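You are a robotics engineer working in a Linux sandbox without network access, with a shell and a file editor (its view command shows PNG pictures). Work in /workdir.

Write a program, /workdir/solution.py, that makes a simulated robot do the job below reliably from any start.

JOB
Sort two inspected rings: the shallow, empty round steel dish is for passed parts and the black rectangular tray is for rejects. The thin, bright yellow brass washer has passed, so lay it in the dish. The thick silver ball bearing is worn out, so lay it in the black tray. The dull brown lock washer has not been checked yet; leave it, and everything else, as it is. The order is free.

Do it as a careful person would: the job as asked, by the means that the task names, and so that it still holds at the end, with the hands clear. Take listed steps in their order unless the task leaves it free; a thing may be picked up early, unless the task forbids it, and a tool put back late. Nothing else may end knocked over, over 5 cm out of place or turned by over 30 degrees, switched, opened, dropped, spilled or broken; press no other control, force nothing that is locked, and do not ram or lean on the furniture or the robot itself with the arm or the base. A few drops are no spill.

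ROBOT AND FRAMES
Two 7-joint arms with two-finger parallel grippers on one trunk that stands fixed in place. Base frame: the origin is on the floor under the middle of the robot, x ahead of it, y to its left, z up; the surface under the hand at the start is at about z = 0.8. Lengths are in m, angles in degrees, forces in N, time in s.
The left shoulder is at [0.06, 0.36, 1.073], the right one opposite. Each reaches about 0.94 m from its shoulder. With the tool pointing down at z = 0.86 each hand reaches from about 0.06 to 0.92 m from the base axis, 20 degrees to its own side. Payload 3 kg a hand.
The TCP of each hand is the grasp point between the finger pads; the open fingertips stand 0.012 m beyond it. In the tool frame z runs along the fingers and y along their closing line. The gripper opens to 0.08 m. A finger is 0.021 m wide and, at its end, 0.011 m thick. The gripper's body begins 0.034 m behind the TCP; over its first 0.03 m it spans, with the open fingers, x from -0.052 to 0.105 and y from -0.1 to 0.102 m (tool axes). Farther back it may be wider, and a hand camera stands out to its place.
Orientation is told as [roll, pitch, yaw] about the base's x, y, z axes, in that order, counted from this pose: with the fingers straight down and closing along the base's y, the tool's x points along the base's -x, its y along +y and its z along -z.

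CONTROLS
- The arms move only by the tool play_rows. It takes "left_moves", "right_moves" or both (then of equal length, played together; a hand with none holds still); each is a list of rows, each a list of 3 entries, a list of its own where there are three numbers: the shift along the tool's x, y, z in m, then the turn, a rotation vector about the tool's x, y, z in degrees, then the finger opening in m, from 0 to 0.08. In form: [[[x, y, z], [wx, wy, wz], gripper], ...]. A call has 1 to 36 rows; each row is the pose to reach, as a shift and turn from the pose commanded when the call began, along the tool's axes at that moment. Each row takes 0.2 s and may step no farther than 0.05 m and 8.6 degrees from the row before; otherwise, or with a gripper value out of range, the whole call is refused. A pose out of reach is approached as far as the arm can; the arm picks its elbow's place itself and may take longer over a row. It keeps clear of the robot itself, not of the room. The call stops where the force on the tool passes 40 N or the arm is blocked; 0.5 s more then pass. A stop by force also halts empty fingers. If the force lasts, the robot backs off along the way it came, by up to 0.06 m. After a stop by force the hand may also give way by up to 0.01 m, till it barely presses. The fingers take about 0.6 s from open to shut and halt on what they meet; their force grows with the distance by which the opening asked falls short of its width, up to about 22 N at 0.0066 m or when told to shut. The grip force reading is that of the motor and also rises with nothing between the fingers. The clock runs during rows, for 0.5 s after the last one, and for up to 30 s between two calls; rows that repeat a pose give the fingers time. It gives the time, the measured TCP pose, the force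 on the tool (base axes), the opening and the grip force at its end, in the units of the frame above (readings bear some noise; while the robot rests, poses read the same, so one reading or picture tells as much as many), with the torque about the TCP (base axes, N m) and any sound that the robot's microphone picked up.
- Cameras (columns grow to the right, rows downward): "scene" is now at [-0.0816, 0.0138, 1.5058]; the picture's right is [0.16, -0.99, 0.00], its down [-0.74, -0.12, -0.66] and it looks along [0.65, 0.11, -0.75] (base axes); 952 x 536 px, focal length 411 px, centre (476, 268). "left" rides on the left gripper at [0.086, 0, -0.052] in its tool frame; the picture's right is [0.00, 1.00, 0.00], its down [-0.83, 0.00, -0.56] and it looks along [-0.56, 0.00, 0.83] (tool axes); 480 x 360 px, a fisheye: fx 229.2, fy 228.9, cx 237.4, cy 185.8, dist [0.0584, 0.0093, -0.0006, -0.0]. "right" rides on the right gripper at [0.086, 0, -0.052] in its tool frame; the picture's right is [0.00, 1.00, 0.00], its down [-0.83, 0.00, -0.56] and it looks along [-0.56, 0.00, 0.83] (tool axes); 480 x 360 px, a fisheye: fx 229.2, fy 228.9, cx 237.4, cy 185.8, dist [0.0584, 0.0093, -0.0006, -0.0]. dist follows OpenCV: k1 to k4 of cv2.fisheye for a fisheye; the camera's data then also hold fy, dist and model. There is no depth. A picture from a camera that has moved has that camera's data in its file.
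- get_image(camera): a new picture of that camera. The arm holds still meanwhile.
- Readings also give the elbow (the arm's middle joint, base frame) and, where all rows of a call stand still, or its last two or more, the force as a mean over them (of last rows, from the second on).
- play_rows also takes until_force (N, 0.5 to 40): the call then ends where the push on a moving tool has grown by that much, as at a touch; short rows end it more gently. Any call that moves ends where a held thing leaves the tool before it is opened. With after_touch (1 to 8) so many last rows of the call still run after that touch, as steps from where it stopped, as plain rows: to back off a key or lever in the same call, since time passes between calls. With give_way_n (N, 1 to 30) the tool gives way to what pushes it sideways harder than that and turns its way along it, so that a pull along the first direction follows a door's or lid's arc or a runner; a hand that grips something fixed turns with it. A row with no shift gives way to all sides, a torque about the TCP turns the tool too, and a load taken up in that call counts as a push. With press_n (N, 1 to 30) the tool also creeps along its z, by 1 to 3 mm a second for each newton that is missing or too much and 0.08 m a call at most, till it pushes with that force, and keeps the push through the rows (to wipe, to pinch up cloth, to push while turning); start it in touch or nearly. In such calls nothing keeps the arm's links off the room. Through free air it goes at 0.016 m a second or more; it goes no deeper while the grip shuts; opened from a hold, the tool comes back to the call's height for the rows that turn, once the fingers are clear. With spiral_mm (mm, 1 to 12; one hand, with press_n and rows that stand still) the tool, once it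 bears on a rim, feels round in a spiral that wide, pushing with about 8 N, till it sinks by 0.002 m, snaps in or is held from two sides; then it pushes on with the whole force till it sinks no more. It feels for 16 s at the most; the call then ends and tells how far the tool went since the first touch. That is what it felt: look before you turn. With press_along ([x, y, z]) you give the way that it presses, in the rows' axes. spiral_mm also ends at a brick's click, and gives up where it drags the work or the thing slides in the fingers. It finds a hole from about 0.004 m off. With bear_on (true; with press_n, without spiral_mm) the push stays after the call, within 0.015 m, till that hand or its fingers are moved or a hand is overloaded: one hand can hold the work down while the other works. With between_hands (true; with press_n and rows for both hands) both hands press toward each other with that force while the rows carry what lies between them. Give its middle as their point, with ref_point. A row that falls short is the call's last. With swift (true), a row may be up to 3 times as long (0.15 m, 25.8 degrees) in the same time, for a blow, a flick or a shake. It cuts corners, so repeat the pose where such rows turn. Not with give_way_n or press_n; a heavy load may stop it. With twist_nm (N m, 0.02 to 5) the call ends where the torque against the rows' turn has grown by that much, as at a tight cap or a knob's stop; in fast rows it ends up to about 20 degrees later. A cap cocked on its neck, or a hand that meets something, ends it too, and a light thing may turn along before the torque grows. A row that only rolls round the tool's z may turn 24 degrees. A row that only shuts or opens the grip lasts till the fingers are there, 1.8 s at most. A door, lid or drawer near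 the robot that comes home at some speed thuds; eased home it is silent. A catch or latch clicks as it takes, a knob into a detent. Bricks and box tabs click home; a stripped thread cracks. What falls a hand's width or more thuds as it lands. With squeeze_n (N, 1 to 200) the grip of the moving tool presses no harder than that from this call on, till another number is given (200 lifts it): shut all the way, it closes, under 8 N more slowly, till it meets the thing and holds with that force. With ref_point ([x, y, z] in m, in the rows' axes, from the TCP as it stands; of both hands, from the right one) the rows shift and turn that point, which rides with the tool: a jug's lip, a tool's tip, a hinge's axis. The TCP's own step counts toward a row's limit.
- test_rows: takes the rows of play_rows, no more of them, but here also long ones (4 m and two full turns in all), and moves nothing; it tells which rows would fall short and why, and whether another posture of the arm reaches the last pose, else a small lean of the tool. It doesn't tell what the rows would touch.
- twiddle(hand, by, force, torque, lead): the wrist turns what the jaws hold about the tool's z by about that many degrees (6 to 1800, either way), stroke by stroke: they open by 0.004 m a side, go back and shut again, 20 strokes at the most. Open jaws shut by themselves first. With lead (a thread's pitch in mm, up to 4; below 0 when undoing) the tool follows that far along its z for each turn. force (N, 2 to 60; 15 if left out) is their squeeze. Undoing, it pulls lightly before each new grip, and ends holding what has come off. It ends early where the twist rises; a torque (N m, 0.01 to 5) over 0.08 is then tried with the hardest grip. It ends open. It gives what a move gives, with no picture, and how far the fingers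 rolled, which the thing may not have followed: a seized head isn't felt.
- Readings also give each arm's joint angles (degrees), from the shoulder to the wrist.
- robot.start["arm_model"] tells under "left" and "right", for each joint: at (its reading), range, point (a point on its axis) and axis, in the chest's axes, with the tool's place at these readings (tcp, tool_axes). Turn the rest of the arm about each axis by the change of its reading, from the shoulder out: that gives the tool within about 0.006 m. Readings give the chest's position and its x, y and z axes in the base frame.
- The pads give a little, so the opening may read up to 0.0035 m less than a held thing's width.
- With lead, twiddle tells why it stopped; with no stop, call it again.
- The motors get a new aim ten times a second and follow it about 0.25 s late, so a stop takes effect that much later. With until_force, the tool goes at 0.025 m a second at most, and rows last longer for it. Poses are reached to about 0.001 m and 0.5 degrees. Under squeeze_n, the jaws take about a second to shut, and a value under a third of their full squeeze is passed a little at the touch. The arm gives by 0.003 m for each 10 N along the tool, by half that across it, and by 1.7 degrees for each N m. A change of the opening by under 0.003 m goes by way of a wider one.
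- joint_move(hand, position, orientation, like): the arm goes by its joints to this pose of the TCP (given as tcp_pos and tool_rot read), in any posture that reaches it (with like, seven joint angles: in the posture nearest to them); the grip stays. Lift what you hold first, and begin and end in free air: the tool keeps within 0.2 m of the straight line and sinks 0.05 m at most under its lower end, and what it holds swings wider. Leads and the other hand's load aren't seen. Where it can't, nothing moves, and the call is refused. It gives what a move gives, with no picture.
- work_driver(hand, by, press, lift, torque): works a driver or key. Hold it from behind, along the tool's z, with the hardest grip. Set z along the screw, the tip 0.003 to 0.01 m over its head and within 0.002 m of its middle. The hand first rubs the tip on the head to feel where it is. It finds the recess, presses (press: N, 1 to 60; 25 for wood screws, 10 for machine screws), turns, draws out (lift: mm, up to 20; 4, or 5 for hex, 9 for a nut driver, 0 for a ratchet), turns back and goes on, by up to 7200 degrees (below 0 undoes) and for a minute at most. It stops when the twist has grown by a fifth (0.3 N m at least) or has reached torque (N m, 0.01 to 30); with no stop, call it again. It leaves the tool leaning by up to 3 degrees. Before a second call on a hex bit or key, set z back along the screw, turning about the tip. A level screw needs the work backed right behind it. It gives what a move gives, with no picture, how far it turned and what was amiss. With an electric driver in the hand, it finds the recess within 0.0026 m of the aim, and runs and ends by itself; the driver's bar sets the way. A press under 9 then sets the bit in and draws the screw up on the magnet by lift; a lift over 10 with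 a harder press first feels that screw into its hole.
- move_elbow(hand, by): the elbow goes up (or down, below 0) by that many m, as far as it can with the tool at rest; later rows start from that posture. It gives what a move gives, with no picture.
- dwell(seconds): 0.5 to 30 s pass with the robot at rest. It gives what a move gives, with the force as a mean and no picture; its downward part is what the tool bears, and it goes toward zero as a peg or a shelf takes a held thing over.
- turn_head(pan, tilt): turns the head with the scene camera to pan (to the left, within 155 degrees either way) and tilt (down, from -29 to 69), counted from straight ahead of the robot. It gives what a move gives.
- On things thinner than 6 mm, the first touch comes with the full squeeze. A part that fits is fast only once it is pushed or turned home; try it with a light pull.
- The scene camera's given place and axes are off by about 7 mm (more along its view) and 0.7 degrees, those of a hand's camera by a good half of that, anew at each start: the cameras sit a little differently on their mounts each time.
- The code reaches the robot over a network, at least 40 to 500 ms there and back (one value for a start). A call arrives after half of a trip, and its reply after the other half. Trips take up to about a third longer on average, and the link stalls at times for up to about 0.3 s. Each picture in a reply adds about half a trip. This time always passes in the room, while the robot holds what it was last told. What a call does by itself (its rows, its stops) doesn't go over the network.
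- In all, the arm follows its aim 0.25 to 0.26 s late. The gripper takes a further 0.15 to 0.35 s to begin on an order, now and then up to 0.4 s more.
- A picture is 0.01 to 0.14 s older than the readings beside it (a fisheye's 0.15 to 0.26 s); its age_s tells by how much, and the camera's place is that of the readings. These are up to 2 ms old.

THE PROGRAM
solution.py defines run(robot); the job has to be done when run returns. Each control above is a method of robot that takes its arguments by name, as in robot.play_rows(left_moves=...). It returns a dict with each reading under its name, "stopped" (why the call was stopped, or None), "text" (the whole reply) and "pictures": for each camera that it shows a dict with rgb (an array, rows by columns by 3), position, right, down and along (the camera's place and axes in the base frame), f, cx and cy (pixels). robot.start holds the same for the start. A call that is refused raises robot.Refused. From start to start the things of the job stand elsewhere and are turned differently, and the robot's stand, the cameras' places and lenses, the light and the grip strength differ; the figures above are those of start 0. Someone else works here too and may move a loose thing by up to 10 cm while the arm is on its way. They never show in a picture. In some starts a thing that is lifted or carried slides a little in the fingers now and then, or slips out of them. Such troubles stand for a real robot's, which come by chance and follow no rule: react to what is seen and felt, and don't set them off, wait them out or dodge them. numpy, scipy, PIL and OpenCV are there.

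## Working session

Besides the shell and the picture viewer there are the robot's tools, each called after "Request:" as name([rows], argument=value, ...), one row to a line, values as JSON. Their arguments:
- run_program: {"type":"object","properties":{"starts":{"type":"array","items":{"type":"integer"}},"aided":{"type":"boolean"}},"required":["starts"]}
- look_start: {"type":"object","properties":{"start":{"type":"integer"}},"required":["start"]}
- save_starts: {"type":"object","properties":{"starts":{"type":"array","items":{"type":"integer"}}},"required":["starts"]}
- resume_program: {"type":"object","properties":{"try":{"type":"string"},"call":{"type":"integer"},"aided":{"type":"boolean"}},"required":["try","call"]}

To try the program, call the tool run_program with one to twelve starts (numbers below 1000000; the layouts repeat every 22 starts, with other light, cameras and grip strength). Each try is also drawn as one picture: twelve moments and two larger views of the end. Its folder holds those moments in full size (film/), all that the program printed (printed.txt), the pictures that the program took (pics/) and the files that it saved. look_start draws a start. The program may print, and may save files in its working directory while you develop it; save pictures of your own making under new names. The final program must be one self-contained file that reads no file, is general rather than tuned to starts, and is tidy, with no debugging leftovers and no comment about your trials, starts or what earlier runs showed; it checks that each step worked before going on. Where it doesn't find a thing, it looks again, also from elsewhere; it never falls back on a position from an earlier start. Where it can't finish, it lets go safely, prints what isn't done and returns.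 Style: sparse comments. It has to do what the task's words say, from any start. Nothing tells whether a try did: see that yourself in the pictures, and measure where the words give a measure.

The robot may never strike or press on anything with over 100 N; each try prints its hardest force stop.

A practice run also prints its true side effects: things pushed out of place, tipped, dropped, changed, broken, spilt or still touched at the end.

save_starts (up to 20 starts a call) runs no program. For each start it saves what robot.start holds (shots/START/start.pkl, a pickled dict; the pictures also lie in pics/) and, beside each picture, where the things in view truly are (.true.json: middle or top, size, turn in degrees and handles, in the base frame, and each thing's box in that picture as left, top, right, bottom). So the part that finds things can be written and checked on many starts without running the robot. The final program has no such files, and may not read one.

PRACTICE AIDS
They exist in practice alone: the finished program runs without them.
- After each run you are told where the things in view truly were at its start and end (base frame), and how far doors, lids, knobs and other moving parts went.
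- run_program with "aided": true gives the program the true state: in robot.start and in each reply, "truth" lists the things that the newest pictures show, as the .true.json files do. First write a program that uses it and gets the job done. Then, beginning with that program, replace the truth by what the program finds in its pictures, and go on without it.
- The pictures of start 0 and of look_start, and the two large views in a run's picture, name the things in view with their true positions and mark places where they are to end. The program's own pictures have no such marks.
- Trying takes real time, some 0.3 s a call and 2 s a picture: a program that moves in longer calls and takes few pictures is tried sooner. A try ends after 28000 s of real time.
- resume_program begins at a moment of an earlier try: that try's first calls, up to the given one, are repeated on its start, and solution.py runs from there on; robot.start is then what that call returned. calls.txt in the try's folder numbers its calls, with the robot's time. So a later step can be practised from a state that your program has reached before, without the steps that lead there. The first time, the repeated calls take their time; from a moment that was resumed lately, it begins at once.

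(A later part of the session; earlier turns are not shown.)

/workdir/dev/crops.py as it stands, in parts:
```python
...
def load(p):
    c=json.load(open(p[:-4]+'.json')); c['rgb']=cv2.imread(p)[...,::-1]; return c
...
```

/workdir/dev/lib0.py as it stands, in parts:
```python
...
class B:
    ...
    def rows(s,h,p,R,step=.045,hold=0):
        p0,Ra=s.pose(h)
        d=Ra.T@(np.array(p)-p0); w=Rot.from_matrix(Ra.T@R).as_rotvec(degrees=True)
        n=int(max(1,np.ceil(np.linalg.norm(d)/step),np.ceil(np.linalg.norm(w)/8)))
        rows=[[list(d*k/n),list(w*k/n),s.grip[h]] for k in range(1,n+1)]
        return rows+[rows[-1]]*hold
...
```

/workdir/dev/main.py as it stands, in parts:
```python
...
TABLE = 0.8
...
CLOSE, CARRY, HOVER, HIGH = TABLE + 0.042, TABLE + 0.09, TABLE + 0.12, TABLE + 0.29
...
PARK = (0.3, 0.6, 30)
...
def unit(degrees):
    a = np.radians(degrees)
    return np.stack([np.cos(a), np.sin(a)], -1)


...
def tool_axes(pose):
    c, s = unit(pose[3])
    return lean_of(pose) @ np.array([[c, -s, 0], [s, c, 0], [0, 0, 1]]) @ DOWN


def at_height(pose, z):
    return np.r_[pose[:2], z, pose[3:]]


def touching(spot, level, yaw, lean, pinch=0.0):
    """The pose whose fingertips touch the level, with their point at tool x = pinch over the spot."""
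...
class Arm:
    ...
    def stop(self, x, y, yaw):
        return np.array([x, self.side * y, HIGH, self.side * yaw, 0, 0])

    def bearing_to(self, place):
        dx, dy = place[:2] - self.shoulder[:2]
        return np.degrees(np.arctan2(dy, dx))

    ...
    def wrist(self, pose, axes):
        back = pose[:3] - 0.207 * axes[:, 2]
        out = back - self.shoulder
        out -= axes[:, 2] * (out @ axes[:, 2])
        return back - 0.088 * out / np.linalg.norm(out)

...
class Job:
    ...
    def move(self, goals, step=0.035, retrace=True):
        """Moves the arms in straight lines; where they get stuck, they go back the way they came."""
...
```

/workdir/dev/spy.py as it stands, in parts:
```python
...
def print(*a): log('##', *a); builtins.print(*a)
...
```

Request:
run_program(starts=[308,309,310,311,312,313,314,315,316,317,318])

```text
start 308: the program ran to its end; ended at 393 s after 162 calls; force stops 0; side effects: none; picture: runs/025_start308/film.png
truly, at the start (base frame, m): brass washer middle [0.251, -0.158, 0.801], turned 70.0 degrees; soak dish top [0.537, -0.14, 0.804], turned 168.0 degrees; worn ball bearing middle [0.728, 0.052, 0.804], turned -20.0 degrees; drain tray top [0.59, 0.267, 0.804], turned -90.0 degrees; front sprocket middle [0.635, 0.224, 0.807], turned -88.0 degrees; rusty nut middle [0.719, 0.218, 0.81], turned -88.0 degrees; long flange bolt middle [0.643, 0.278, 0.808], turned 41.0 degrees; drain tray middle [0.59, 0.267, 0.825], turned -90.0 degrees; long flange bolt middle [0.559, 0.206, 0.808], turned -9.0 degrees; left carton flap middle [0.808, -0.337, 1.017], turned to -0.0 degrees (shut 0.0, open 190.0); worn ball bearing inner race middle [0.728, 0.052, 0.804], turned to 0.0 degrees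 (shut 0.0, open 360.0); lock washer middle [0.6, 0.05, 0.801], turned -90.0 degrees; long flange bolt middle [0.541, 0.336, 0.808], turned -66.0 degrees; long flange bolt middle [0.478, 0.216, 0.808], turned 6.0 degrees; right carton flap middle [0.769, -0.487, 1.017], turned to -0.0 degrees (shut 0.0, open 190.0); clean steel dish middle [0.537, -0.14, 0.818], turned 168.0 degrees
truly, at the end (base frame, m): brass washer middle [0.251, -0.158, 0.801], turned 70.0 degrees; soak dish top [0.537, -0.14, 0.804], turned 168.0 degrees; worn ball bearing middle [0.544, 0.253, 0.808], turned -30.0 degrees; drain tray top [0.59, 0.267, 0.804], turned -90.0 degrees; shop rag middle [0.358, 0.608, 0.801]; bronze bush middle [0.39, 0.85, 0.837], slid to 0.0 (shut 0.0, open 0.012); sprocket hub middle [0.39, 0.85, 0.82], turned -90.0 degrees
truly, parts that move: left carton flap turns from 0 (shut) to 190 (open) degrees: -0 at the start, -0 to -0 on the way, -0 at the end; worn ball bearing inner race turns from 0 (shut) to 360 (open) degrees: 0 at the start, 0 to 0 on the way, 0 at the end; right carton flap turns from 0 (shut) to 190 (open) degrees: -0 at the start, -0 to -0 on the way, -0 at the end; bronze bush slides from 0 (shut) to 12 (open) mm: 0 at the start, 0 to 0 on the way, 0 at the end
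Trying again: there is no room to grip the brass washer.
Trying again: there is no room to grip the brass washer.
Trying again: there is no room to grip the brass washer.
Trying again: there is no room to grip the brass washer.
Trying again: there is no room to grip the brass washer.
Trying again: there is no room to grip the brass washer.
Trying again: there is no room to grip the brass washer.
Trying again: there is no room to grip the brass washer.
Trying again: there is no room to grip the brass washer.
Trying again: there is no room to grip the brass washer.
Trying again: there is no room to grip the brass washer.
Trying again: there is no room to grip the brass washer.
Trying again: there is no room to grip the brass washer.
Trying again: there is no room to grip the brass washer.
Trying again: there is no room to grip the brass washer.
Trying again: there is no room to grip the brass washer.
Trying again: there is no room to grip the brass washer.
Trying again: there is no room to grip the brass washer.
Trying again: there is no room to grip the brass washer.
Trying again: there is no room to grip the brass washer.
Trying again: there is no room to grip the brass washer.
Trying again: there is no room to grip the brass washer.
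Trying again: there is no room to grip the brass washer.
Trying again: there is no room to grip the brass washer.
Trying again: there is no room to grip the brass washer.
Trying again: there is no room to grip the brass washer.
Trying again: there is no room to grip the brass washer.
Trying again: there is no room to grip the brass washer.
Not done: the brass washer is not in the steel dish.

start 309: the program ran to its end; ended at 318 s after 114 calls; force stops 0; side effects: none; picture: runs/025_start309/film.png
truly, at the start (base frame, m): brass washer middle [0.552, -0.056, 0.801], turned 25.0 degrees; soak dish top [0.831, -0.107, 0.804], turned 162.0 degrees; worn ball bearing middle [0.465, -0.085, 0.804], turned 163.0 degrees; drain tray top [0.74, 0.267, 0.804], turned -90.0 degrees; long flange bolt middle [0.628, 0.216, 0.808], turned 6.0 degrees; long flange bolt middle [0.709, 0.206, 0.808], turned -9.0 degrees; drain tray middle [0.74, 0.267, 0.825], turned -90.0 degrees; long flange bolt middle [0.691, 0.336, 0.808], turned -66.0 degrees; cardboard scrap middle [0.718, -0.335, 0.802]; front sprocket middle [0.785, 0.224, 0.807], turned -88.0 degrees; worn ball bearing inner race middle [0.465, -0.085, 0.804], turned to 0.0 degrees (shut 0.0, open 360.0); long flange bolt middle [0.793, 0.278, 0.808], turned 41.0 degrees; lock washer middle [0.75, 0.05, 0.801], turned -90.0 degrees; rusty nut middle [0.869, 0.218, 0.81], turned -88.0 degrees; clean steel dish middle [0.831, -0.107, 0.818], turned 162.0 degrees; left carton flap middle [0.958, -0.337, 1.017], turned to -0.0 degrees (shut 0.0, open 190.0)
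truly, at the end (base frame, m): brass washer middle [0.833, -0.106, 0.805], turned -100.0 degrees; soak dish top [0.831, -0.107, 0.804], turned 162.0 degrees; worn ball bearing middle [0.698, 0.256, 0.808], turned 124.0 degrees; drain tray top [0.74, 0.267, 0.804], turned -90.0 degrees; shop rag middle [0.508, 0.608, 0.801]; bronze bush middle [0.54, 0.85, 0.837], slid to 0.0 (shut 0.0, open 0.012); sprocket hub middle [0.54, 0.85, 0.82], turned -90.0 degrees
truly, parts that move: worn ball bearing inner race turns from 0 (shut) to 360 (open) degrees: 0 at the start, 0 to 0 on the way, 0 at the end; left carton flap turns from 0 (shut) to 190 (open) degrees: -0 at the start, -0 to -0 on the way, -0 at the end; bronze bush slides from 0 (shut) to 12 (open) mm: 0 at the start, 0 to 0 on the way, 0 at the end; right carton flap turns from 0 (shut) to 190 (open) degrees: -0 at the start, -0 to -0 on the way, -0 at the end
Trying again: the brass washer is no longer seen under the hand.
Trying again: the brass washer slipped out of the fingers.
Trying again: the ball bearing slipped out of the fingers.
Done: the brass washer lies in the steel dish and the ball bearing in the black tray.

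start 310: the program ran to its end; ended at 196 s after 74 calls; force stops 0; side effects: none; picture: runs/025_start310/film.png
truly, at the start (base frame, m): brass washer middle [0.703, -0.044, 0.801], turned 87.0 degrees; soak dish top [0.832, -0.086, 0.804], turned 101.0 degrees; worn ball bearing middle [0.622, -0.058, 0.804], turned 132.0 degrees; drain tray top [0.69, 0.217, 0.804], turned -90.0 degrees; long flange bolt middle [0.641, 0.286, 0.808], turned -66.0 degrees; drain tray middle [0.69, 0.217, 0.825], turned -90.0 degrees; long flange bolt middle [0.578, 0.166, 0.808], turned 6.0 degrees; long flange bolt middle [0.659, 0.156, 0.808], turned -9.0 degrees; long flange bolt middle [0.743, 0.228, 0.808], turned 41.0 degrees; front sprocket middle [0.735, 0.174, 0.807], turned -88.0 degrees; rusty nut middle [0.819, 0.168, 0.81], turned -88.0 degrees; foil seal middle [0.772, 0.41, 0.801]; cardboard scrap middle [0.668, -0.385, 0.802]; worn ball bearing inner race middle [0.622, -0.058, 0.804], turned to 0.0 degrees (shut 0.0, open 360.0); lock washer middle [0.7, 0.0, 0.801], turned -90.0 degrees; hose clip piece middle [0.828, 0.422, 0.801], turned -100.0 degrees
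truly, at the end (base frame, m): brass washer middle [0.832, -0.086, 0.805], turned 81.0 degrees; soak dish top [0.832, -0.087, 0.804], turned 101.0 degrees; worn ball bearing middle [0.66, 0.218, 0.808], turned 95.0 degrees; drain tray top [0.69, 0.217, 0.804], turned -90.0 degrees; shop rag middle [0.458, 0.558, 0.801]; bronze bush middle [0.49, 0.8, 0.837], slid to 0.0 (shut 0.0, open 0.012); sprocket hub middle [0.49, 0.8, 0.82], turned -90.0 degrees
truly, parts that move: worn ball bearing inner race turns from 0 (shut) to 360 (open) degrees: 0 at the start, 0 to 0 on the way, 0 at the end; left carton flap turns from 0 (shut) to 190 (open) degrees: -0 at the start, -0 to -0 on the way, -0 at the end; bronze bush slides from 0 (shut) to 12 (open) mm: 0 at the start, 0 to 0 on the way, 0 at the end; right carton flap turns from 0 (shut) to 190 (open) degrees: -0 at the start, -0 to -0 on the way, -0 at the end
Done: the brass washer lies in the steel dish and the ball bearing in the black tray.

start 311: the program ran to its end; ended at 242 s after 93 calls; force stops 0; side effects: none; picture: runs/025_start311/film.png
truly, at the start (base frame, m): brass washer middle [0.751, -0.041, 0.801], turned 46.0 degrees; soak dish top [0.884, -0.085, 0.804], turned -24.0 degrees; worn ball bearing middle [0.582, -0.168, 0.804], turned -49.0 degrees; drain tray top [0.74, 0.267, 0.804], turned -90.0 degrees; worn ball bearing inner race middle [0.582, -0.168, 0.804], turned to 0.0 degrees (shut 0.0, open 360.0); long flange bolt middle [0.628, 0.216, 0.808], turned 6.0 degrees; long flange bolt middle [0.709, 0.206, 0.808], turned -9.0 degrees; long flange bolt middle [0.691, 0.336, 0.808], turned -66.0 degrees; drain tray middle [0.74, 0.267, 0.825],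 turned -90.0 degrees; cardboard scrap middle [0.718, -0.335, 0.802]; front sprocket middle [0.785, 0.224, 0.807], turned -88.0 degrees; lock washer middle [0.75, 0.05, 0.801], turned -90.0 degrees; long flange bolt middle [0.793, 0.278, 0.808], turned 41.0 degrees; rusty nut middle [0.869, 0.218, 0.81], turned -88.0 degrees
truly, at the end (base frame, m): soak dish top [0.884, -0.085, 0.804], turned -24.0 degrees; worn ball bearing middle [0.699, 0.263, 0.808], turned -61.0 degrees; drain tray top [0.74, 0.267, 0.804], turned -90.0 degrees; shop rag middle [0.508, 0.608, 0.801]; bronze bush middle [0.54, 0.85, 0.837], slid to 0.0 (shut 0.0, open 0.012); sprocket hub middle [0.54, 0.85, 0.82], turned -90.0 degrees
truly, parts that move: worn ball bearing inner race turns from 0 (shut) to 360 (open) degrees: 0 at the start, -0.5 to 0 on the way, -0.5 at the end; left carton flap turns from 0 (shut) to 190 (open) degrees: -0 at the start, -0 to -0 on the way, -0 at the end; bronze bush slides from 0 (shut) to 12 (open) mm: 0 at the start, 0 to 0 on the way, 0 at the end; right carton flap turns from 0 (shut) to 190 (open) degrees: -0 at the start, -0 to -0 on the way, -0 at the end
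Trying again: the ball bearing slipped out of the fingers.
Done: the brass washer lies in the steel dish and the ball bearing in the black tray.

start 312: the program ran to its end; ended at 209 s after 81 calls; force stops 0; side effects: none; picture: runs/025_start312/film.png
truly, at the start (base frame, m): brass washer middle [0.503, -0.138, 0.801], turned -54.0 degrees; soak dish top [0.668, -0.205, 0.804], turned 44.0 degrees; worn ball bearing middle [0.516, -0.064, 0.804], turned 171.0 degrees; drain tray top [0.74, 0.217, 0.804], turned -90.0 degrees; long flange bolt middle [0.628, 0.166, 0.808], turned 6.0 degrees; long flange bolt middle [0.709, 0.156, 0.808], turned -9.0 degrees; drain tray middle [0.74, 0.217, 0.825], turned -90.0 degrees; long flange bolt middle [0.691, 0.286, 0.808], turned -66.0 degrees; front sprocket middle [0.785, 0.174, 0.807], turned -88.0 degrees; long flange bolt middle [0.793, 0.228, 0.808], turned 41.0 degrees; worn ball bearing inner race middle [0.516, -0.064, 0.804], turned to 0.0 degrees (shut 0.0, open 360.0); clean steel dish middle [0.668, -0.205, 0.818], turned 44.0 degrees; lock washer middle [0.75, 0.0, 0.801], turned -90.0 degrees; rusty nut middle [0.869, 0.168, 0.81], turned -88.0 degrees; cardboard scrap middle [0.718, -0.385, 0.802]; foil seal middle [0.822, 0.41, 0.801]
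truly, at the end (base frame, m): brass washer middle [0.665, -0.204, 0.805], turned -78.0 degrees; soak dish top [0.668, -0.205, 0.804], turned 44.0 degrees; worn ball bearing middle [0.698, 0.206, 0.808], turned 84.0 degrees; drain tray top [0.74, 0.217, 0.804], turned -90.0 degrees; shop rag middle [0.508, 0.558, 0.801]; bronze bush middle [0.54, 0.8, 0.837], slid to 0.0 (shut 0.0, open 0.012); sprocket hub middle [0.54, 0.8, 0.82], turned -90.0 degrees
truly, parts that move: worn ball bearing inner race turns from 0 (shut) to 360 (open) degrees: 0 at the start, 0 to 0 on the way, 0 at the end; left carton flap turns from 0 (shut) to 190 (open) degrees: -0 at the start, -0 to -0 on the way, -0 at the end; bronze bush slides from 0 (shut) to 12 (open) mm: 0 at the start, 0 to 0 on the way, 0 at the end; right carton flap turns from 0 (shut) to 190 (open) degrees: -0 at the start, -0 to -0 on the way, -0 at the end
Trying again: the ball bearing is no longer seen under the hand.
Done: the brass washer lies in the steel dish and the ball bearing in the black tray.

start 313: the program ran to its end; ended at 190 s after 74 calls; force stops 0; side effects: none; picture: runs/025_start313/film.png
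truly, at the start (base frame, m): brass washer middle [0.592, -0.335, 0.801], turned 62.0 degrees; soak dish top [0.777, -0.171, 0.804], turned 110.0 degrees; worn ball bearing middle [0.615, -0.227, 0.804], turned 28.0 degrees; drain tray top [0.618, 0.131, 0.804], turned 84.0 degrees; long flange bolt middle [0.564, 0.126, 0.808], turned -145.0 degrees; drain tray middle [0.618, 0.131, 0.825], turned 84.0 degrees; front sprocket middle [0.577, 0.179, 0.807], turned 86.0 degrees; rusty nut middle [0.494, 0.194, 0.81], turned 86.0 degrees; long flange bolt middle [0.659, 0.057, 0.808], turned 108.0 degrees; long flange bolt middle [0.655, 0.189, 0.808], turned 165.0 degrees; cardboard scrap middle [0.668, -0.435, 0.802]; worn ball bearing inner race middle [0.615, -0.227, 0.804], turned to 0.0 degrees (shut 0.0, open 360.0); long flange bolt middle [0.734, 0.17, 0.808], turned 180.0 degrees; lock washer middle [0.7, -0.05, 0.801], turned -90.0 degrees; left carton flap middle [0.908, -0.437, 1.017], turned to -0.0 degrees (shut 0.0, open 190.0); right carton flap middle [0.869, -0.587, 1.017], turned to -0.0 degrees (shut 0.0, open 190.0)
truly, at the end (base frame, m): brass washer middle [0.777, -0.173, 0.805], turned 75.0 degrees; soak dish top [0.778, -0.172, 0.804], turned 110.0 degrees; worn ball bearing middle [0.695, 0.128, 0.808], turned -22.0 degrees; drain tray top [0.618, 0.131, 0.804], turned 84.0 degrees; shop rag middle [0.458, 0.508, 0.801]; bronze bush middle [0.49, 0.75, 0.837], slid to 0.0 (shut 0.0, open 0.012); sprocket hub middle [0.49, 0.75, 0.82], turned -90.0 degrees
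truly, parts that move: worn ball bearing inner race turns from 0 (shut) to 360 (open) degrees: 0 at the start, 0 to 0 on the way, 0 at the end; left carton flap turns from 0 (shut) to 190 (open) degrees: -0 at the start, -0 to -0 on the way, -0 at the end; right carton flap turns from 0 (shut) to 190 (open) degrees: -0 at the start, -0 to -0 on the way, -0 at the end; bronze bush slides from 0 (shut) to 12 (open) mm: 0 at the start, 0 to 0 on the way, 0 at the end
Done: the brass washer lies in the steel dish and the ball bearing in the black tray.

start 314: the program ran to its end; ended at 290 s after 100 calls; force stops 0; side effects: none; picture: runs/025_start314/film.png
truly, at the start (base frame, m): brass washer middle [0.382, -0.142, 0.801], turned -125.0 degrees; soak dish top [0.788, -0.101, 0.804], turned -24.0 degrees; worn ball bearing middle [0.483, -0.096, 0.804], turned 137.0 degrees; drain tray top [0.69, 0.267, 0.804], turned -90.0 degrees; long flange bolt middle [0.578, 0.216, 0.808], turned 6.0 degrees; long flange bolt middle [0.659, 0.206, 0.808], turned -9.0 degrees; long flange bolt middle [0.641, 0.336, 0.808], turned -66.0 degrees; drain tray middle [0.69, 0.267, 0.825], turned -90.0 degrees; cardboard scrap middle [0.668, -0.335, 0.802]; front sprocket middle [0.735, 0.224, 0.807], turned -88.0 degrees; long flange bolt middle [0.743, 0.278, 0.808], turned 41.0 degrees; left carton flap middle [0.908, -0.337, 1.017], turned to -0.0 degrees (shut 0.0, open 190.0); worn ball bearing inner race middle [0.483, -0.096, 0.804], turned to 0.0 degrees (shut 0.0, open 360.0); lock washer middle [0.7, 0.05, 0.801], turned -90.0 degrees; right carton flap middle [0.869, -0.487, 1.017], turned to -0.0 degrees (shut 0.0, open 190.0); rusty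 nut middle [0.819, 0.218, 0.81], turned -88.0 degrees
truly, at the end (base frame, m): brass washer middle [0.785, -0.098, 0.805], turned -132.0 degrees; soak dish top [0.788, -0.101, 0.804], turned -24.0 degrees; worn ball bearing middle [0.619, 0.266, 0.808], turned 175.0 degrees; drain tray top [0.69, 0.267, 0.804], turned -90.0 degrees; shop rag middle [0.458, 0.608, 0.801]; bronze bush middle [0.49, 0.85, 0.837], slid to 0.0 (shut 0.0, open 0.012); sprocket hub middle [0.49, 0.85, 0.82], turned -90.0 degrees
truly, parts that move: left carton flap turns from 0 (shut) to 190 (open) degrees: -0 at the start, -0 to -0 on the way, -0 at the end; worn ball bearing inner race turns from 0 (shut) to 360 (open) degrees: 0 at the start, 0 to 0 on the way, 0 at the end; right carton flap turns from 0 (shut) to 190 (open) degrees: -0 at the start, -0 to -0 on the way, -0 at the end; bronze bush slides from 0 (shut) to 12 (open) mm: 0 at the start, 0 to 0 on the way, 0 at the end
Trying again: the brass washer is no longer seen under the hand.
Trying again: the brass washer slipped out of the fingers.
Done: the brass washer lies in the steel dish and the ball bearing in the black tray.

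start 315: the program ran to its end; ended at 205 s after 82 calls; force stops 0; side effects: none; picture: runs/025_start315/film.png
truly, at the start (base frame, m): brass washer middle [0.38, -0.025, 0.801], turned 21.0 degrees; soak dish top [0.761, -0.15, 0.804], turned 139.0 degrees; worn ball bearing middle [0.734, 0.005, 0.804], turned 114.0 degrees; drain tray top [0.64, 0.217, 0.804], turned -90.0 degrees; drain tray middle [0.64, 0.217, 0.825], turned -90.0 degrees; front sprocket middle [0.685, 0.174, 0.807], turned -88.0 degrees; long flange bolt middle [0.693, 0.228, 0.808], turned 41.0 degrees; long flange bolt middle [0.609, 0.156, 0.808], turned -9.0 degrees; long flange bolt middle [0.591, 0.286, 0.808], turned -66.0 degrees; left carton flap middle [0.858, -0.387, 1.017], turned to -0.0 degrees (shut 0.0, open 190.0); long flange bolt middle [0.528, 0.166, 0.808], turned 6.0 degrees; rusty nut middle [0.769, 0.168, 0.81], turned -88.0 degrees; cardboard scrap middle [0.618, -0.385, 0.802]; lock washer middle [0.65, 0.0, 0.801], turned -90.0 degrees; worn ball bearing inner race middle [0.734, 0.005, 0.804], turned to 0.0 degrees (shut 0.0, open 360.0); right carton flap middle [0.82, -0.536, 1.017], turned to -0.0 degrees (shut 0.0, open 190.0)
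truly, at the end (base frame, m): brass washer middle [0.759, -0.149, 0.805], turned 17.0 degrees; soak dish top [0.761, -0.15, 0.804], turned 139.0 degrees; worn ball bearing middle [0.593, 0.206, 0.808], turned 102.0 degrees; drain tray top [0.64, 0.218, 0.804], turned -90.0 degrees; shop rag middle [0.408, 0.558, 0.801]; bronze bush middle [0.44, 0.8, 0.837], slid to 0.0 (shut 0.0, open 0.012); sprocket hub middle [0.44, 0.8, 0.82], turned -90.0 degrees
truly, parts that move: left carton flap turns from 0 (shut) to 190 (open) degrees: -0 at the start, -0 to -0 on the way, -0 at the end; worn ball bearing inner race turns from 0 (shut) to 360 (open) degrees: 0 at the start, 0 to 0 on the way, 0 at the end; right carton flap turns from 0 (shut) to 190 (open) degrees: -0 at the start, -0 to -0 on the way, -0 at the end; bronze bush slides from 0 (shut) to 12 (open) mm: 0 at the start, 0 to 0 on the way, 0 at the end
Trying again: the brass washer is no longer seen under the hand.
Done: the brass washer lies in the steel dish and the ball bearing in the black tray.

start 316: the program ran to its end; ended at 192 s after 73 calls; force stops 0; side effects: none; picture: runs/025_start316/film.png
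truly, at the start (base frame, m): brass washer middle [0.674, -0.194, 0.801], turned 63.0 degrees; soak dish top [0.837, -0.119, 0.804], turned -46.0 degrees; worn ball bearing middle [0.52, -0.176, 0.804], turned 48.0 degrees; drain tray top [0.655, 0.212, 0.804], turned 83.0 degrees; long flange bolt middle [0.601, 0.208, 0.808], turned -146.0 degrees; rusty nut middle [0.532, 0.276, 0.81], turned 85.0 degrees; drain tray middle [0.655, 0.212, 0.825], turned 83.0 degrees; front sprocket middle [0.615, 0.26, 0.807], turned 85.0 degrees; long flange bolt middle [0.695, 0.138, 0.808], turned 107.0 degrees; long flange bolt middle [0.693, 0.27, 0.808], turned 164.0 degrees; worn ball bearing inner race middle [0.52, -0.176, 0.804], turned to 0.0 degrees (shut 0.0, open 360.0); lock washer middle [0.7, 0.0, 0.801], turned -90.0 degrees; long flange bolt middle [0.772, 0.25, 0.808], turned 179.0 degrees; cardboard scrap middle [0.668, -0.385, 0.802]
truly, at the end (base frame, m): soak dish top [0.837, -0.119, 0.804], turned -46.0 degrees; worn ball bearing middle [0.62, 0.155, 0.808], turned 99.0 degrees; drain tray top [0.655, 0.212, 0.804], turned 83.0 degrees; shop rag middle [0.458, 0.558, 0.801]; bronze bush middle [0.49, 0.8, 0.837], slid to 0.0 (shut 0.0, open 0.012); sprocket hub middle [0.49, 0.8, 0.82], turned -90.0 degrees
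truly, parts that move: worn ball bearing inner race turns from 0 (shut) to 360 (open) degrees: 0 at the start, 0 to 0 on the way, 0 at the end; left carton flap turns from 0 (shut) to 190 (open) degrees: -0 at the start, -0 to -0 on the way, -0 at the end; bronze bush slides from 0 (shut) to 12 (open) mm: 0 at the start, 0 to 0 on the way, 0 at the end; right carton flap turns from 0 (shut) to 190 (open) degrees: -0 at the start, -0 to -0 on the way, -0 at the end
Done: the brass washer lies in the steel dish and the ball bearing in the black tray.

start 317: the program ran to its end; ended at 193 s after 75 calls; force stops 0; side effects: none; picture: runs/025_start317/film.png
truly, at the start (base frame, m): brass washer middle [0.435, -0.089, 0.801], turned 174.0 degrees; soak dish top [0.864, -0.118, 0.804], turned -135.0 degrees; worn ball bearing middle [0.646, -0.102, 0.804], turned -86.0 degrees; drain tray top [0.74, 0.217, 0.804], turned -90.0 degrees; long flange bolt middle [0.628, 0.166, 0.808], turned 6.0 degrees; worn ball bearing inner race middle [0.646, -0.102, 0.804], turned to 0.0 degrees (shut 0.0, open 360.0); cardboard scrap middle [0.718, -0.385, 0.802]; long flange bolt middle [0.709, 0.156, 0.808], turned -9.0 degrees; long flange bolt middle [0.691, 0.286, 0.808], turned -66.0 degrees; drain tray middle [0.74, 0.217, 0.825], turned -90.0 degrees; front sprocket middle [0.785, 0.174, 0.807], turned -88.0 degrees; long flange bolt middle [0.793, 0.228, 0.808], turned 41.0 degrees; lock washer middle [0.75, 0.0, 0.801], turned -90.0 degrees; left carton flap middle [0.958, -0.387, 1.017], turned to -0.0 degrees (shut 0.0, open 190.0); clean steel dish middle [0.864, -0.118, 0.818], turned -135.0 degrees
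truly, at the end (base frame, m): brass washer middle [0.868, -0.114, 0.805], turned 167.0 degrees; soak dish top [0.864, -0.118, 0.804], turned -135.0 degrees; worn ball bearing middle [0.706, 0.216, 0.808], turned -91.0 degrees; drain tray top [0.74, 0.217, 0.804], turned -90.0 degrees; shop rag middle [0.508, 0.558, 0.801]; bronze bush middle [0.54, 0.8, 0.837], slid to 0.0 (shut 0.0, open 0.012); sprocket hub middle [0.54, 0.8, 0.82], turned -90.0 degrees
truly, parts that move: worn ball bearing inner race turns from 0 (shut) to 360 (open) degrees: 0 at the start, 0 to 0 on the way, 0 at the end; left carton flap turns from 0 (shut) to 190 (open) degrees: -0 at the start, -0 to -0 on the way, -0 at the end; bronze bush slides from 0 (shut) to 12 (open) mm: 0 at the start, 0 to 0 on the way, 0 at the end; right carton flap turns from 0 (shut) to 190 (open) degrees: -0 at the start, -0 to -0 on the way, -0 at the end
Done: the brass washer lies in the steel dish and the ball bearing in the black tray.

start 318: the program ran to its end; ended at 267 s after 89 calls; force stops 0; side effects: none; picture: runs/025_start318/film.png
truly, at the start (base frame, m): brass washer middle [0.454, -0.078, 0.801], turned 30.0 degrees; soak dish top [0.765, -0.183, 0.804], turned -148.0 degrees; worn ball bearing middle [0.591, -0.063, 0.804], turned 159.0 degrees; drain tray top [0.74, 0.167, 0.804], turned -90.0 degrees; long flange bolt middle [0.628, 0.116, 0.808], turned 6.0 degrees; cardboard scrap middle [0.718, -0.435, 0.802]; long flange bolt middle [0.691, 0.236, 0.808], turned -66.0 degrees; long flange bolt middle [0.709, 0.106, 0.808], turned -9.0 degrees; drain tray middle [0.74, 0.167, 0.825], turned -90.0 degrees; clean steel dish middle [0.765,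 -0.183, 0.818], turned -148.0 degrees; worn ball bearing inner race middle [0.591, -0.063, 0.804], turned to 0.0 degrees (shut 0.0, open 360.0); left carton flap middle [0.958, -0.437, 1.017], turned to -0.0 degrees (shut 0.0, open 190.0); front sprocket middle [0.785, 0.124, 0.807], turned -88.0 degrees; long flange bolt middle [0.793, 0.178, 0.808], turned 41.0 degrees; right carton flap middle [0.919, -0.587, 1.017], turned to -0.0 degrees (shut 0.0, open 190.0); shop rag middle [0.508, 0.508, 0.801]
truly, at the end (base frame, m): brass washer middle [0.762, -0.182, 0.805], turned -44.0 degrees; soak dish top [0.766, -0.183, 0.804], turned -148.0 degrees; worn ball bearing middle [0.628, 0.171, 0.808], turned 51.0 degrees; drain tray top [0.74, 0.167, 0.804], turned -90.0 degrees; shop rag middle [0.508, 0.508, 0.801]; bronze bush middle [0.54, 0.75, 0.837], slid to 0.0 (shut 0.0, open 0.012); sprocket hub middle [0.54, 0.75, 0.82], turned -90.0 degrees
truly, parts that move: worn ball bearing inner race turns from 0 (shut) to 360 (open) degrees: 0 at the start, 0 to 0.3 on the way, 0.3 at the end; left carton flap turns from 0 (shut) to 190 (open) degrees: -0 at the start, -0 to -0 on the way, -0 at the end; right carton flap turns from 0 (shut) to 190 (open) degrees: -0 at the start, -0 to -0 on the way, -0 at the end; bronze bush slides from 0 (shut) to 12 (open) mm: 0 at the start, 0 to 0 on the way, 0 at the end
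Trying again: the brass washer slipped out of the fingers.
Done: the brass washer lies in the steel dish and the ball bearing in the black tray.
```

```bash
cd /workdir && sed -n 14,60p runs/022_start220/out.txt | cut -c1-220; ls runs | grep -E "start(0|22|44|66|110|220|308)$"; grep -h "Trying" runs/*_start220/printed.txt runs/*_start110/printed.txt | sort | uniq -c; ls runs/025_start308/pics | head -20
```

```text
   > survey [array([ 0.534, -0.138]), array([0.587, 0.268])] 7.7s
STAGE over
   > leads [array([ 0.25 , -0.153])] 1.8s
   > grasp ('left', None) 0.1s
   > grasp ('right', None) 0.1s
  11 t28.4 right 14  [0.4468, -0.3519, 1.0054] [0.0, 0.0, 16.3] w 0.0801 [-0.1, -0.5, -0.3] 
  12 t31.9 right 14  [0.2902, -0.1073, 0.921] [-0.3, 0.0, 62.3] w 0.0801 [0.8, 0.3, -0.5] 
  13 pic right 5
   > sight ('brass washer', array([ 0.2544, -0.155 ]), array([3.4, 3. ])) 0.2s
   > grasp ('left', None) 0.1s
   > grasp ('right', None) 0.1s
  14 t36.4 right 14  [0.2956, -0.1119, 0.9196] [0.3, 0.1, 1.5] w 0.0801 [0.4, 0.2, 1.0] 
  15 pic right 6
   > sight ('brass washer', array([ 0.253 , -0.1554]), array([2. , 2.6])) 0.2s
   > calibrate (2, 'CALERR', array([2.3, 3.9]), array([1.3, 0.3, 0.1])) 0.0s
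   > neighbours ([], 712) 0.6s
   > grasp ('right', None) 0.1s
## Trying again: there is no room to grip the brass washer.
   > grasp ('left', None) 0.1s
   > grasp ('right', None) 0.1s
  16 t41.6 right 14  [0.2943, -0.1123, 0.9202] [0.1, 0.1, 61.5] w 0.0801 [0.1, 0.0, 0.0] 
  17 pic right 7
   > sight ('brass washer', array([ 0.2536, -0.1548]), array([2.6, 3.2])) 0.2s
   > grasp ('left', None) 0.1s
   > grasp ('right', None) 0.1s
  18 t46.0 right 14  [0.2951, -0.1111, 0.9203] [0.0, -0.1, 1.8] w 0.0801 [0.2, -0.2, -0.4] 
  19 pic right 8
   > sight ('brass washer', array([ 0.2532, -0.1538]), array([2.2, 4.2])) 0.2s
   > calibrate (2, 'CALERR', array([3.1, 3.9]), array([1.2, 1.2, 0.2])) 0.0s
   > neighbours ([], 758) 0.6s
   > grasp ('right', 164, array([  0.2513,  -0.1571,   0.8143,  46.6662, -10.2937, -10.9105])) 0.1s
  20 t51.0 right 14  [0.2505, -0.1569, 0.8904] [0.0, 15.0, 46.6] w 0.0348 [0.1, -0.4, -0.9] 
  21 t54.3 right 13 uf [0.2507, -0.1567, 0.8416] [0.0, 15.0, 46.6] w 0.0348 [0.1, -0.3, 0.2] 
  22 pic right 9
   > sight ('brass washer', array([ 0.2477, -0.1617]), array([-3.3, -3.7])) 0.0s
   > calibrate (3, 'CALERR', array([0.5, 0.8]), array([  1.3,   3.6, -13. ])) 0.0s
  23 t56.7 right 6  [0.2492, -0.1604, 0.8413] [0.0, 15.0, 46.6] w 0.0348 [0.0, -0.7, 0.2] 
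  24 t58.5 right 5 uf [0.2492, -0.1606, 0.8292] [0.0, 15.0, 46.6] w 0.0348 [0.4, -0.2, 0.5] 
  25 t60.5 right 6  [0.2482, -0.1599, 0.8262] [0.0, 15.0, 46.6] w 0.0348 [-1.3, -0.1, 0.7] 
  26 t67.6 right 36 uf [0.2485, -0.1599, 0.8142] [0.0, 15.0, 46.6] w 0.0348 [-0.6, -0.2, -0.3] stopped in row 32 (right hand): the force on the tool changed by as much as was asked; the comm
  27 t70.6 right 4  [0.2486, -0.1599, 0.8142] [0.0, 15.0, 46.6] w 0.0179 [-0.2, -0.5, 0.1] 
  28 t72.2 right 4  [0.2486, -0.1599, 0.8142] [0.0, 15.0, 46.6] w 0.0172 [-0.1, -0.9, -0.6] 
  29 t74.7 right 9  [0.2488, -0.1604, 0.8908] [0.0, 15.0, 46.6] w 0.0172 [0.2, 0.7, -0.1] 
      TRUE brass washer [0.252, -0.157, 0.801] -> [0.252, -0.157, 0.877] tilt 0
   > release ('right', 1, array([ 0.534 , -0.138 ,  0.816 , 40.0842,  0.    ,  0.    ])) 0.0s
  30 t79.3 right 19  [0.533, -0.1375, 0.8901] [0.0, 0.2, 40.5] w 0.0172 [1.3, 0.0, -0.7] 
      TRUE brass washer [0.252, -0.157, 0.877] -> [0.539, -0.133, 0.878] tilt 15
005_start0
008_start66
012_start110
013_start220
022_start220
025_start308
      1 Trying again: the ball bearing is no longer seen under the hand.
      1 Trying again: the brass washer is no longer seen under the hand.
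      1 Trying again: there is no room to grip the brass washer.
000_left.json
000_left.png
000_right.json
000_right.png
000_scene.json
000_scene.png
003_left.json
003_left.png
004_right.json
004_right.png
007_left.json
007_left.png
008_right.json
008_right.png
012_scene.json
012_scene.png
016_right.json
016_right.png
019_right.json
019_right.png
```

View /workdir/runs/025_start308/film.png

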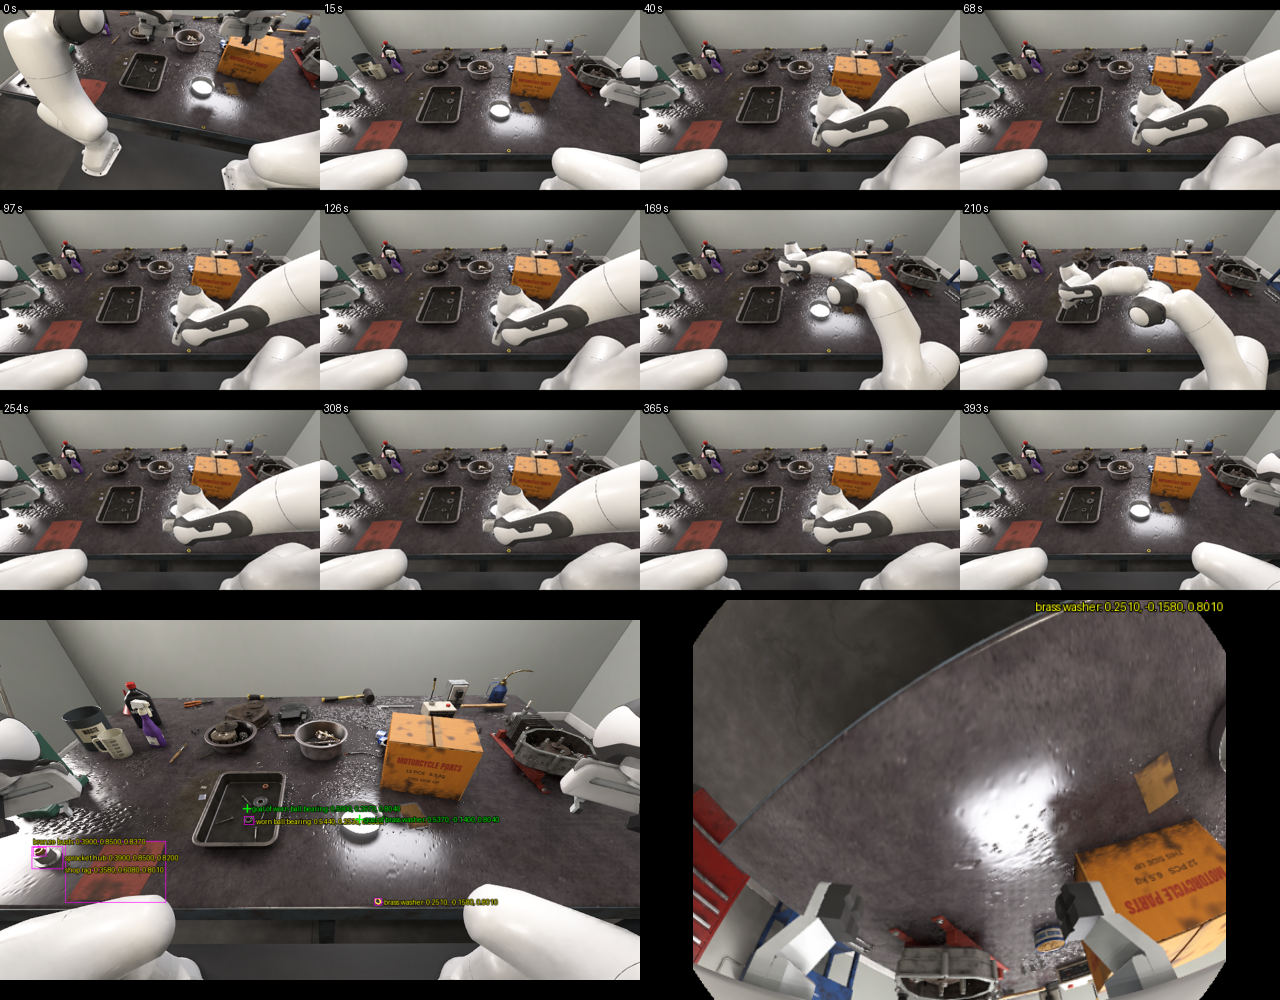

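```bash
cd /workdir && cat dev/probe.py | head -80; for d in runs/005_start0 runs/008_start66 runs/012_start110 runs/013_start220; do echo $d; grep -m3 -E " uf " $d/out.txt 2>/dev/null | cut -c1-140; done; grep -n -B3 -A3 -E "fell short" runs/021_start218/out.txt | grep -v "> " | cut -c1-200 | head -60; python - <<'EOF'
import pickle
s=pickle.load(open('/workdir/shots/0/start.pkl','rb'))
print(s['arm_model']['left'])
EOF
```

```text
def run(robot):
    s = robot.start
    print(s.get('stopped'))
    for h in ('left','right'):
        print(h, s[h+'_tcp_pos'], s[h+'_tool_rot'], s[h+'_force'], s[h+'_ft_torque'], s[h+'_width'], s[h+'_gripper_force'])
    for t in s.get('truth', []):
        if 'brass' in t['name'] or t['name']=='worn ball bearing': print(t['name'], t.get('centre'), t.get('tilt'))
runs/005_start0
runs/008_start66
  17 t43.6 left 12 uf [0.2499, -0.1581, 0.8429] [0.3, 0.2, -84.8] w 0.0347 
  20 t47.4 left 6 uf [0.2506, -0.1581, 0.8251] [-0.2, -0.3, -84.8] w 0.0347 
  22 t53.5 left 25 uf [0.2502, -0.1573, 0.8121] [-0.1, 0.2, -84.8] w 0.0347 stopped in row 19 (left hand): the force on the tool changed by 
runs/012_start110
  17 t47.8 left 12 uf [0.2509, -0.158, 0.8425] [0.1, 0.0, -84.7] w 0.0347 
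  20 t52.4 left 6 uf [0.2502, -0.1592, 0.8247] [0.1, 0.0, -84.7] w 0.0347 
  22 t59.2 left 27 uf [0.2501, -0.1584, 0.8119] [0.1, 0.0, -84.8] w 0.0347 stopped in row 20 (left hand): the force on the tool changed by a
runs/013_start220
450-  281 ELBOW {'hand': 'left', 'by': 0.3} [38.8, 32.8, 37.3, 103.3, -24.2, 52.2, -59.8]
451-  282 t630.7 left 11  [0.2124, -0.2891, 0.911] [-0.1, -0.2, -142.5] w 0.0 [0.4, -0.5, -0.6] 
452-  283 t631.4 left 10  [0.2113, -0.2892, 0.911] [-0.1, -0.2, -142.5] w 0.0 [-0.2, 0.0, 0.4] 
453:## Trying again: the arm fell short of a pose.
458-  284 t636.0 left 6  [0.2117, -0.289, 0.9119] [-0.1, -0.2, -142.5] w 0.0 [-0.3, 0.0, -0.9] 
459-  285 t637.2 left 6  [0.2109, -0.2893, 0.9137] [-0.1, -0.2, -142.5] w 0.0 [-0.5, 0.0, 0.1] 
460:## Trying again: the arm fell short of a pose.
--
576-  350 ELBOW {'hand': 'left', 'by': 0.3} [-68.8, -8.2, 136.8, 136.0, 8.7, 38.2, 39.1]
577-  351 t818.7 left 15  [0.2392, -0.2002, 0.9008] [-0.2, 0.2, -63.6] w 0.0 [-0.2, 1.0, -0.7] 
578-  352 t819.5 left 9  [0.2392, -0.2001, 0.901] [-0.2, 0.1, -63.5] w 0.0 [-1.2, -0.3, -0.6] 
579:## Trying again: the arm fell short of a pose.
--
647-## Tipping over what looks like the ball bearing on its edge.
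648-  390 t920.3 right 15  [0.1877, 0.235, 0.8959] [0.1, -0.1, 81.2] w 0.0001 [-0.3, -0.8, 0.0] 
649-  391 t921.3 right 7  [0.1878, 0.2353, 0.8954] [0.1, -0.2, 81.0] w 0.0001 [-0.3, 0.5, -0.2] 
650:## Trying again: the arm fell short of a pose.
655-  392 t926.5 right 7  [0.1874, 0.2352, 0.9078] [0.1, -0.3, 81.0] w 0.0799 [-0.6, -0.8, 0.1] 
656-  393 t927.5 right 6  [0.1874, 0.235, 0.9086] [0.1, -0.3, 81.0] w 0.0799 [0.5, -0.6, 0.0] 
657:## Trying again: the arm fell short of a pose.
662-  394 t932.7 right 6  [0.1873, 0.2351, 0.9087] [0.1, -0.3, 81.0] w 0.0799 [-0.5, 0.5, -0.6] 
663-  395 t933.7 right 6  [0.1875, 0.2352, 0.9102] [0.1, -0.3, 81.0] w 0.0799 [0.0, 0.6, 0.2] 
664:## Trying again: the arm fell short of a pose.
669-  396 t939.7 right 6  [0.1876, 0.235, 0.9125] [0.1, -0.3, 81.0] w 0.0799 [0.8, 0.1, -0.6] 
670-  397 t940.6 right 6  [0.1875, 0.235, 0.9123] [0.1, -0.3, 81.0] w 0.0799 [-0.4, 0.5, 0.6] 
671:## Trying again: the arm fell short of a pose.
676-  398 t946.0 right 6  [0.1875, 0.235, 0.9123] [0.1, -0.3, 81.0] w 0.0799 [-0.2, -0.6, -0.5] 
677-  399 t947.0 right 6  [0.1875, 0.235, 0.9123] [0.1, -0.3, 81.0] w 0.0799 [0.3, 0.0, 0.1] 
678:## Trying again: the arm fell short of a pose.
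683-  400 t952.5 right 6  [0.1875, 0.235, 0.9123] [0.1, -0.3, 81.0] w 0.0799 [0.5, 0.8, -0.8] 
684-  401 t953.4 right 6  [0.1875, 0.235, 0.9123] [0.1, -0.3, 81.0] w 0.0799 [0.9, -1.1, 0.7] 
685:## Trying again: the arm fell short of a pose.
690-  402 t958.4 right 6  [0.1875, 0.235, 0.9123] [0.1, -0.3, 81.0] w 0.0799 [-0.1, -0.7, 0.1] 
691-  403 t959.4 right 6  [0.1875, 0.235, 0.9123] [0.1, -0.3, 81.0] w 0.0799 [0.5, 0.9, -0.4] 
692:## Trying again: the arm fell short of a pose.
697-  404 t964.6 right 6  [0.1875, 0.235, 0.9123] [0.1, -0.3, 81.0] w 0.0799 [0.0, 0.0, 0.0] 
698-  405 t965.5 right 6  [0.1875, 0.235, 0.9123] [0.1, -0.3, 81.0] w 0.0799 [-0.4, -0.1, 0.4] 
699:## Trying again: the arm fell short of a pose.
704-  406 t971.0 right 6  [0.1875, 0.235, 0.9123] [0.1, -0.3, 81.0] w 0.0799 [-0.7, 0.7, -0.7] 
705-  407 t972.0 right 6  [0.1875, 0.235, 0.9123] [0.1, -0.3, 81.0] w 0.0799 [0.5, -0.9, 0.6] 
706:## Trying again: the arm fell short of a pose.
711-  408 t977.4 right 6  [0.1875, 0.235, 0.9123] [0.1, -0.3, 81.0] w 0.0799 [0.6, -0.7, 0.6] 
712-  409 t978.4 right 6  [0.1875, 0.235, 0.9123] [0.1, -0.3, 81.0] w 0.0799 [0.8, -0.1, -0.2] 
713:## Trying again: the arm fell short of a pose.
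718-  410 t983.5 right 6  [0.1875, 0.235, 0.9123] [0.1, -0.3, 81.0] w 0.0799 [-0.7, 0.1, -0.3] 
719-  411 t984.4 right 6  [0.1875, 0.235, 0.9123] [0.1, -0.3, 81.0] w 0.0799 [0.2, 0.5, 0.3] 
720:## Trying again: the arm fell short of a pose.
725-  412 t990.1 right 6  [0.1875, 0.235, 0.9123] [0.1, -0.3, 81.0] w 0.0799 [-0.1, -0.7, -1.1] 
726-  413 t991.1 right 6  [0.1875, 0.235, 0.9123] [0.1, -0.3, 81.0] w 0.0799 [-0.4, -0.3, 0.1] 
727:## Trying again: the arm fell short of a pose.
732-  414 t995.1 right 6  [0.1875, 0.235, 0.9123] [0.1, -0.3, 81.0] w 0.0799 [-0.6, 0.3, 0.4] 
733-  415 t996.0 right 6  [0.1875, 0.235, 0.9123] [0.1, -0.3, 81.0] w 0.0799 [0.1, -0.4, 0.3] 
734:## Trying again: the arm fell short of a pose.
739-  416 t1001.4 right 6  [0.1875, 0.235, 0.9123] [0.1, -0.3, 81.0] w 0.0799 [0.3, -0.2, 0.8] 
740-  417 t1002.4 right 6  [0.1875, 0.235, 0.9123] [0.1, -0.3, 81.0] w 0.0799 [-0.6, -0.5, -0.5] 
741:## Trying again: the arm fell short of a pose.
746-  418 t1006.5 right 6  [0.1875, 0.235, 0.9123] [0.1, -0.3, 81.0] w 0.0799 [-0.4, -0.2, 0.0] 
747-  419 t1007.5 right 6  [0.1875, 0.235, 0.9123] [0.1, -0.3, 81.0] w 0.0799 [0.4, -0.6, 0.1] 
748:## Trying again: the arm fell short of a pose.
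753-  420 t1011.6 right 6  [0.1875, 0.235, 0.9123] [0.1, -0.3, 81.0] w 0.0799 [0.3, 0.4, -0.6] 
{'at': [4.36, -2.52, 6.98, 118.44, 0.34, 64.06, 11.17], 'range': [[-164.0, 164.0], [-99.0, 99.0], [-164.0, 164.0], [6.0, 174.0], [-164.0, 164.0], [-33.0, 179.0], [-209.0, 119.0]], 'point': [[0.06, 0.36, 0.0], [0.06, 0.36, 0.0], [0.0462, 0.3611, 0.3157], [0.127, 0.3448, 0.3193], [0.501, 0.2704, 0.2255], [0.501, 0.2704, 0.2255], [0.5874, 0.2534, 0.1185]], 'axis': [[0.0, 0.0, -1.0], [0.076, 0.9971, 0.0], [0.0438, -0.0033, -0.999], [0.1964, 0.9805, 0.0053], [-0.8822, 0.1743, 0.4375], [0.1939, 0.981, 0.0001], [0.0, -0.0001, 1.0]], 'slides': [False, False, False, False, False, False, False], 'tcp': [0.5874, 0.2534, 0.0185], 'tool_axes': [[-1.0, 0.0002, 0.0], [0.0002, 1.0, 0.0001], [0.0, 0.0001, -1.0]]}
```

```bash
cd /workdir && cat > dev/reachmap.py <<'EOF'

def run(robot):
    import pickle
    job = Job(robot); arm = job.arms[0]
    job.move({a: at_height(a.pose, HIGH) for a in job.arms})
    job.move({a: a.stop(*PARK) for a in job.arms})
    out = []
    def test(poses):
        axes = tool_axes(arm.pose); rows = []; last = arm.pose
        for goal in poses:
            n = 3
            for f in np.linspace(0, 1, n + 1)[1:]:
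                pose = last + (goal - last) * f
                rows.append([(axes.T @ (pose[:3] - arm.pose[:3])).tolist(), Rotation.from_matrix(axes.T @ tool_axes(pose)).as_rotvec(degrees=True).tolist(), 0.04])
            last = goal
        try: return robot.test_rows(left_moves=rows)['text']
        except robot.Refused as e: return 'REFUSED ' + str(e)
    job.move({arm: np.array([0.45, 0.15, HIGH, -25, 0, 0])})
    job.move({arm: np.array([0.45, 0.15, HOVER + 0.05, -25, 0, 0])})
    for x in (0.22, 0.25, 0.28, 0.32):
        for y in (0.45, 0.36, 0.28, 0.22, 0.16, 0.1, 0.0, -0.1, -0.16, -0.2, -0.24, -0.28, -0.32, -0.36):
            p = np.array([x, y]); b = arm.bearing_to(p)
            for turn in (15,):
                for tilt in ((0, -10, -20, -30) if y > 0.05 else (0, 15)):
                    pose = touching(p, TABLE, b - turn, tilt * unit(b))
                    t = test([at_height(pose, HOVER), pose])
                    st = np.linalg.norm(arm.wrist(pose, tool_axes(pose)) - arm.shoulder)
                    out.append((x, y, turn, tilt, st, t))
    pickle.dump(out, open('reach.pkl', 'wb'))
EOF
cat dev/main.py dev/reachmap.py > solution.py
```

```text
(no output)
```

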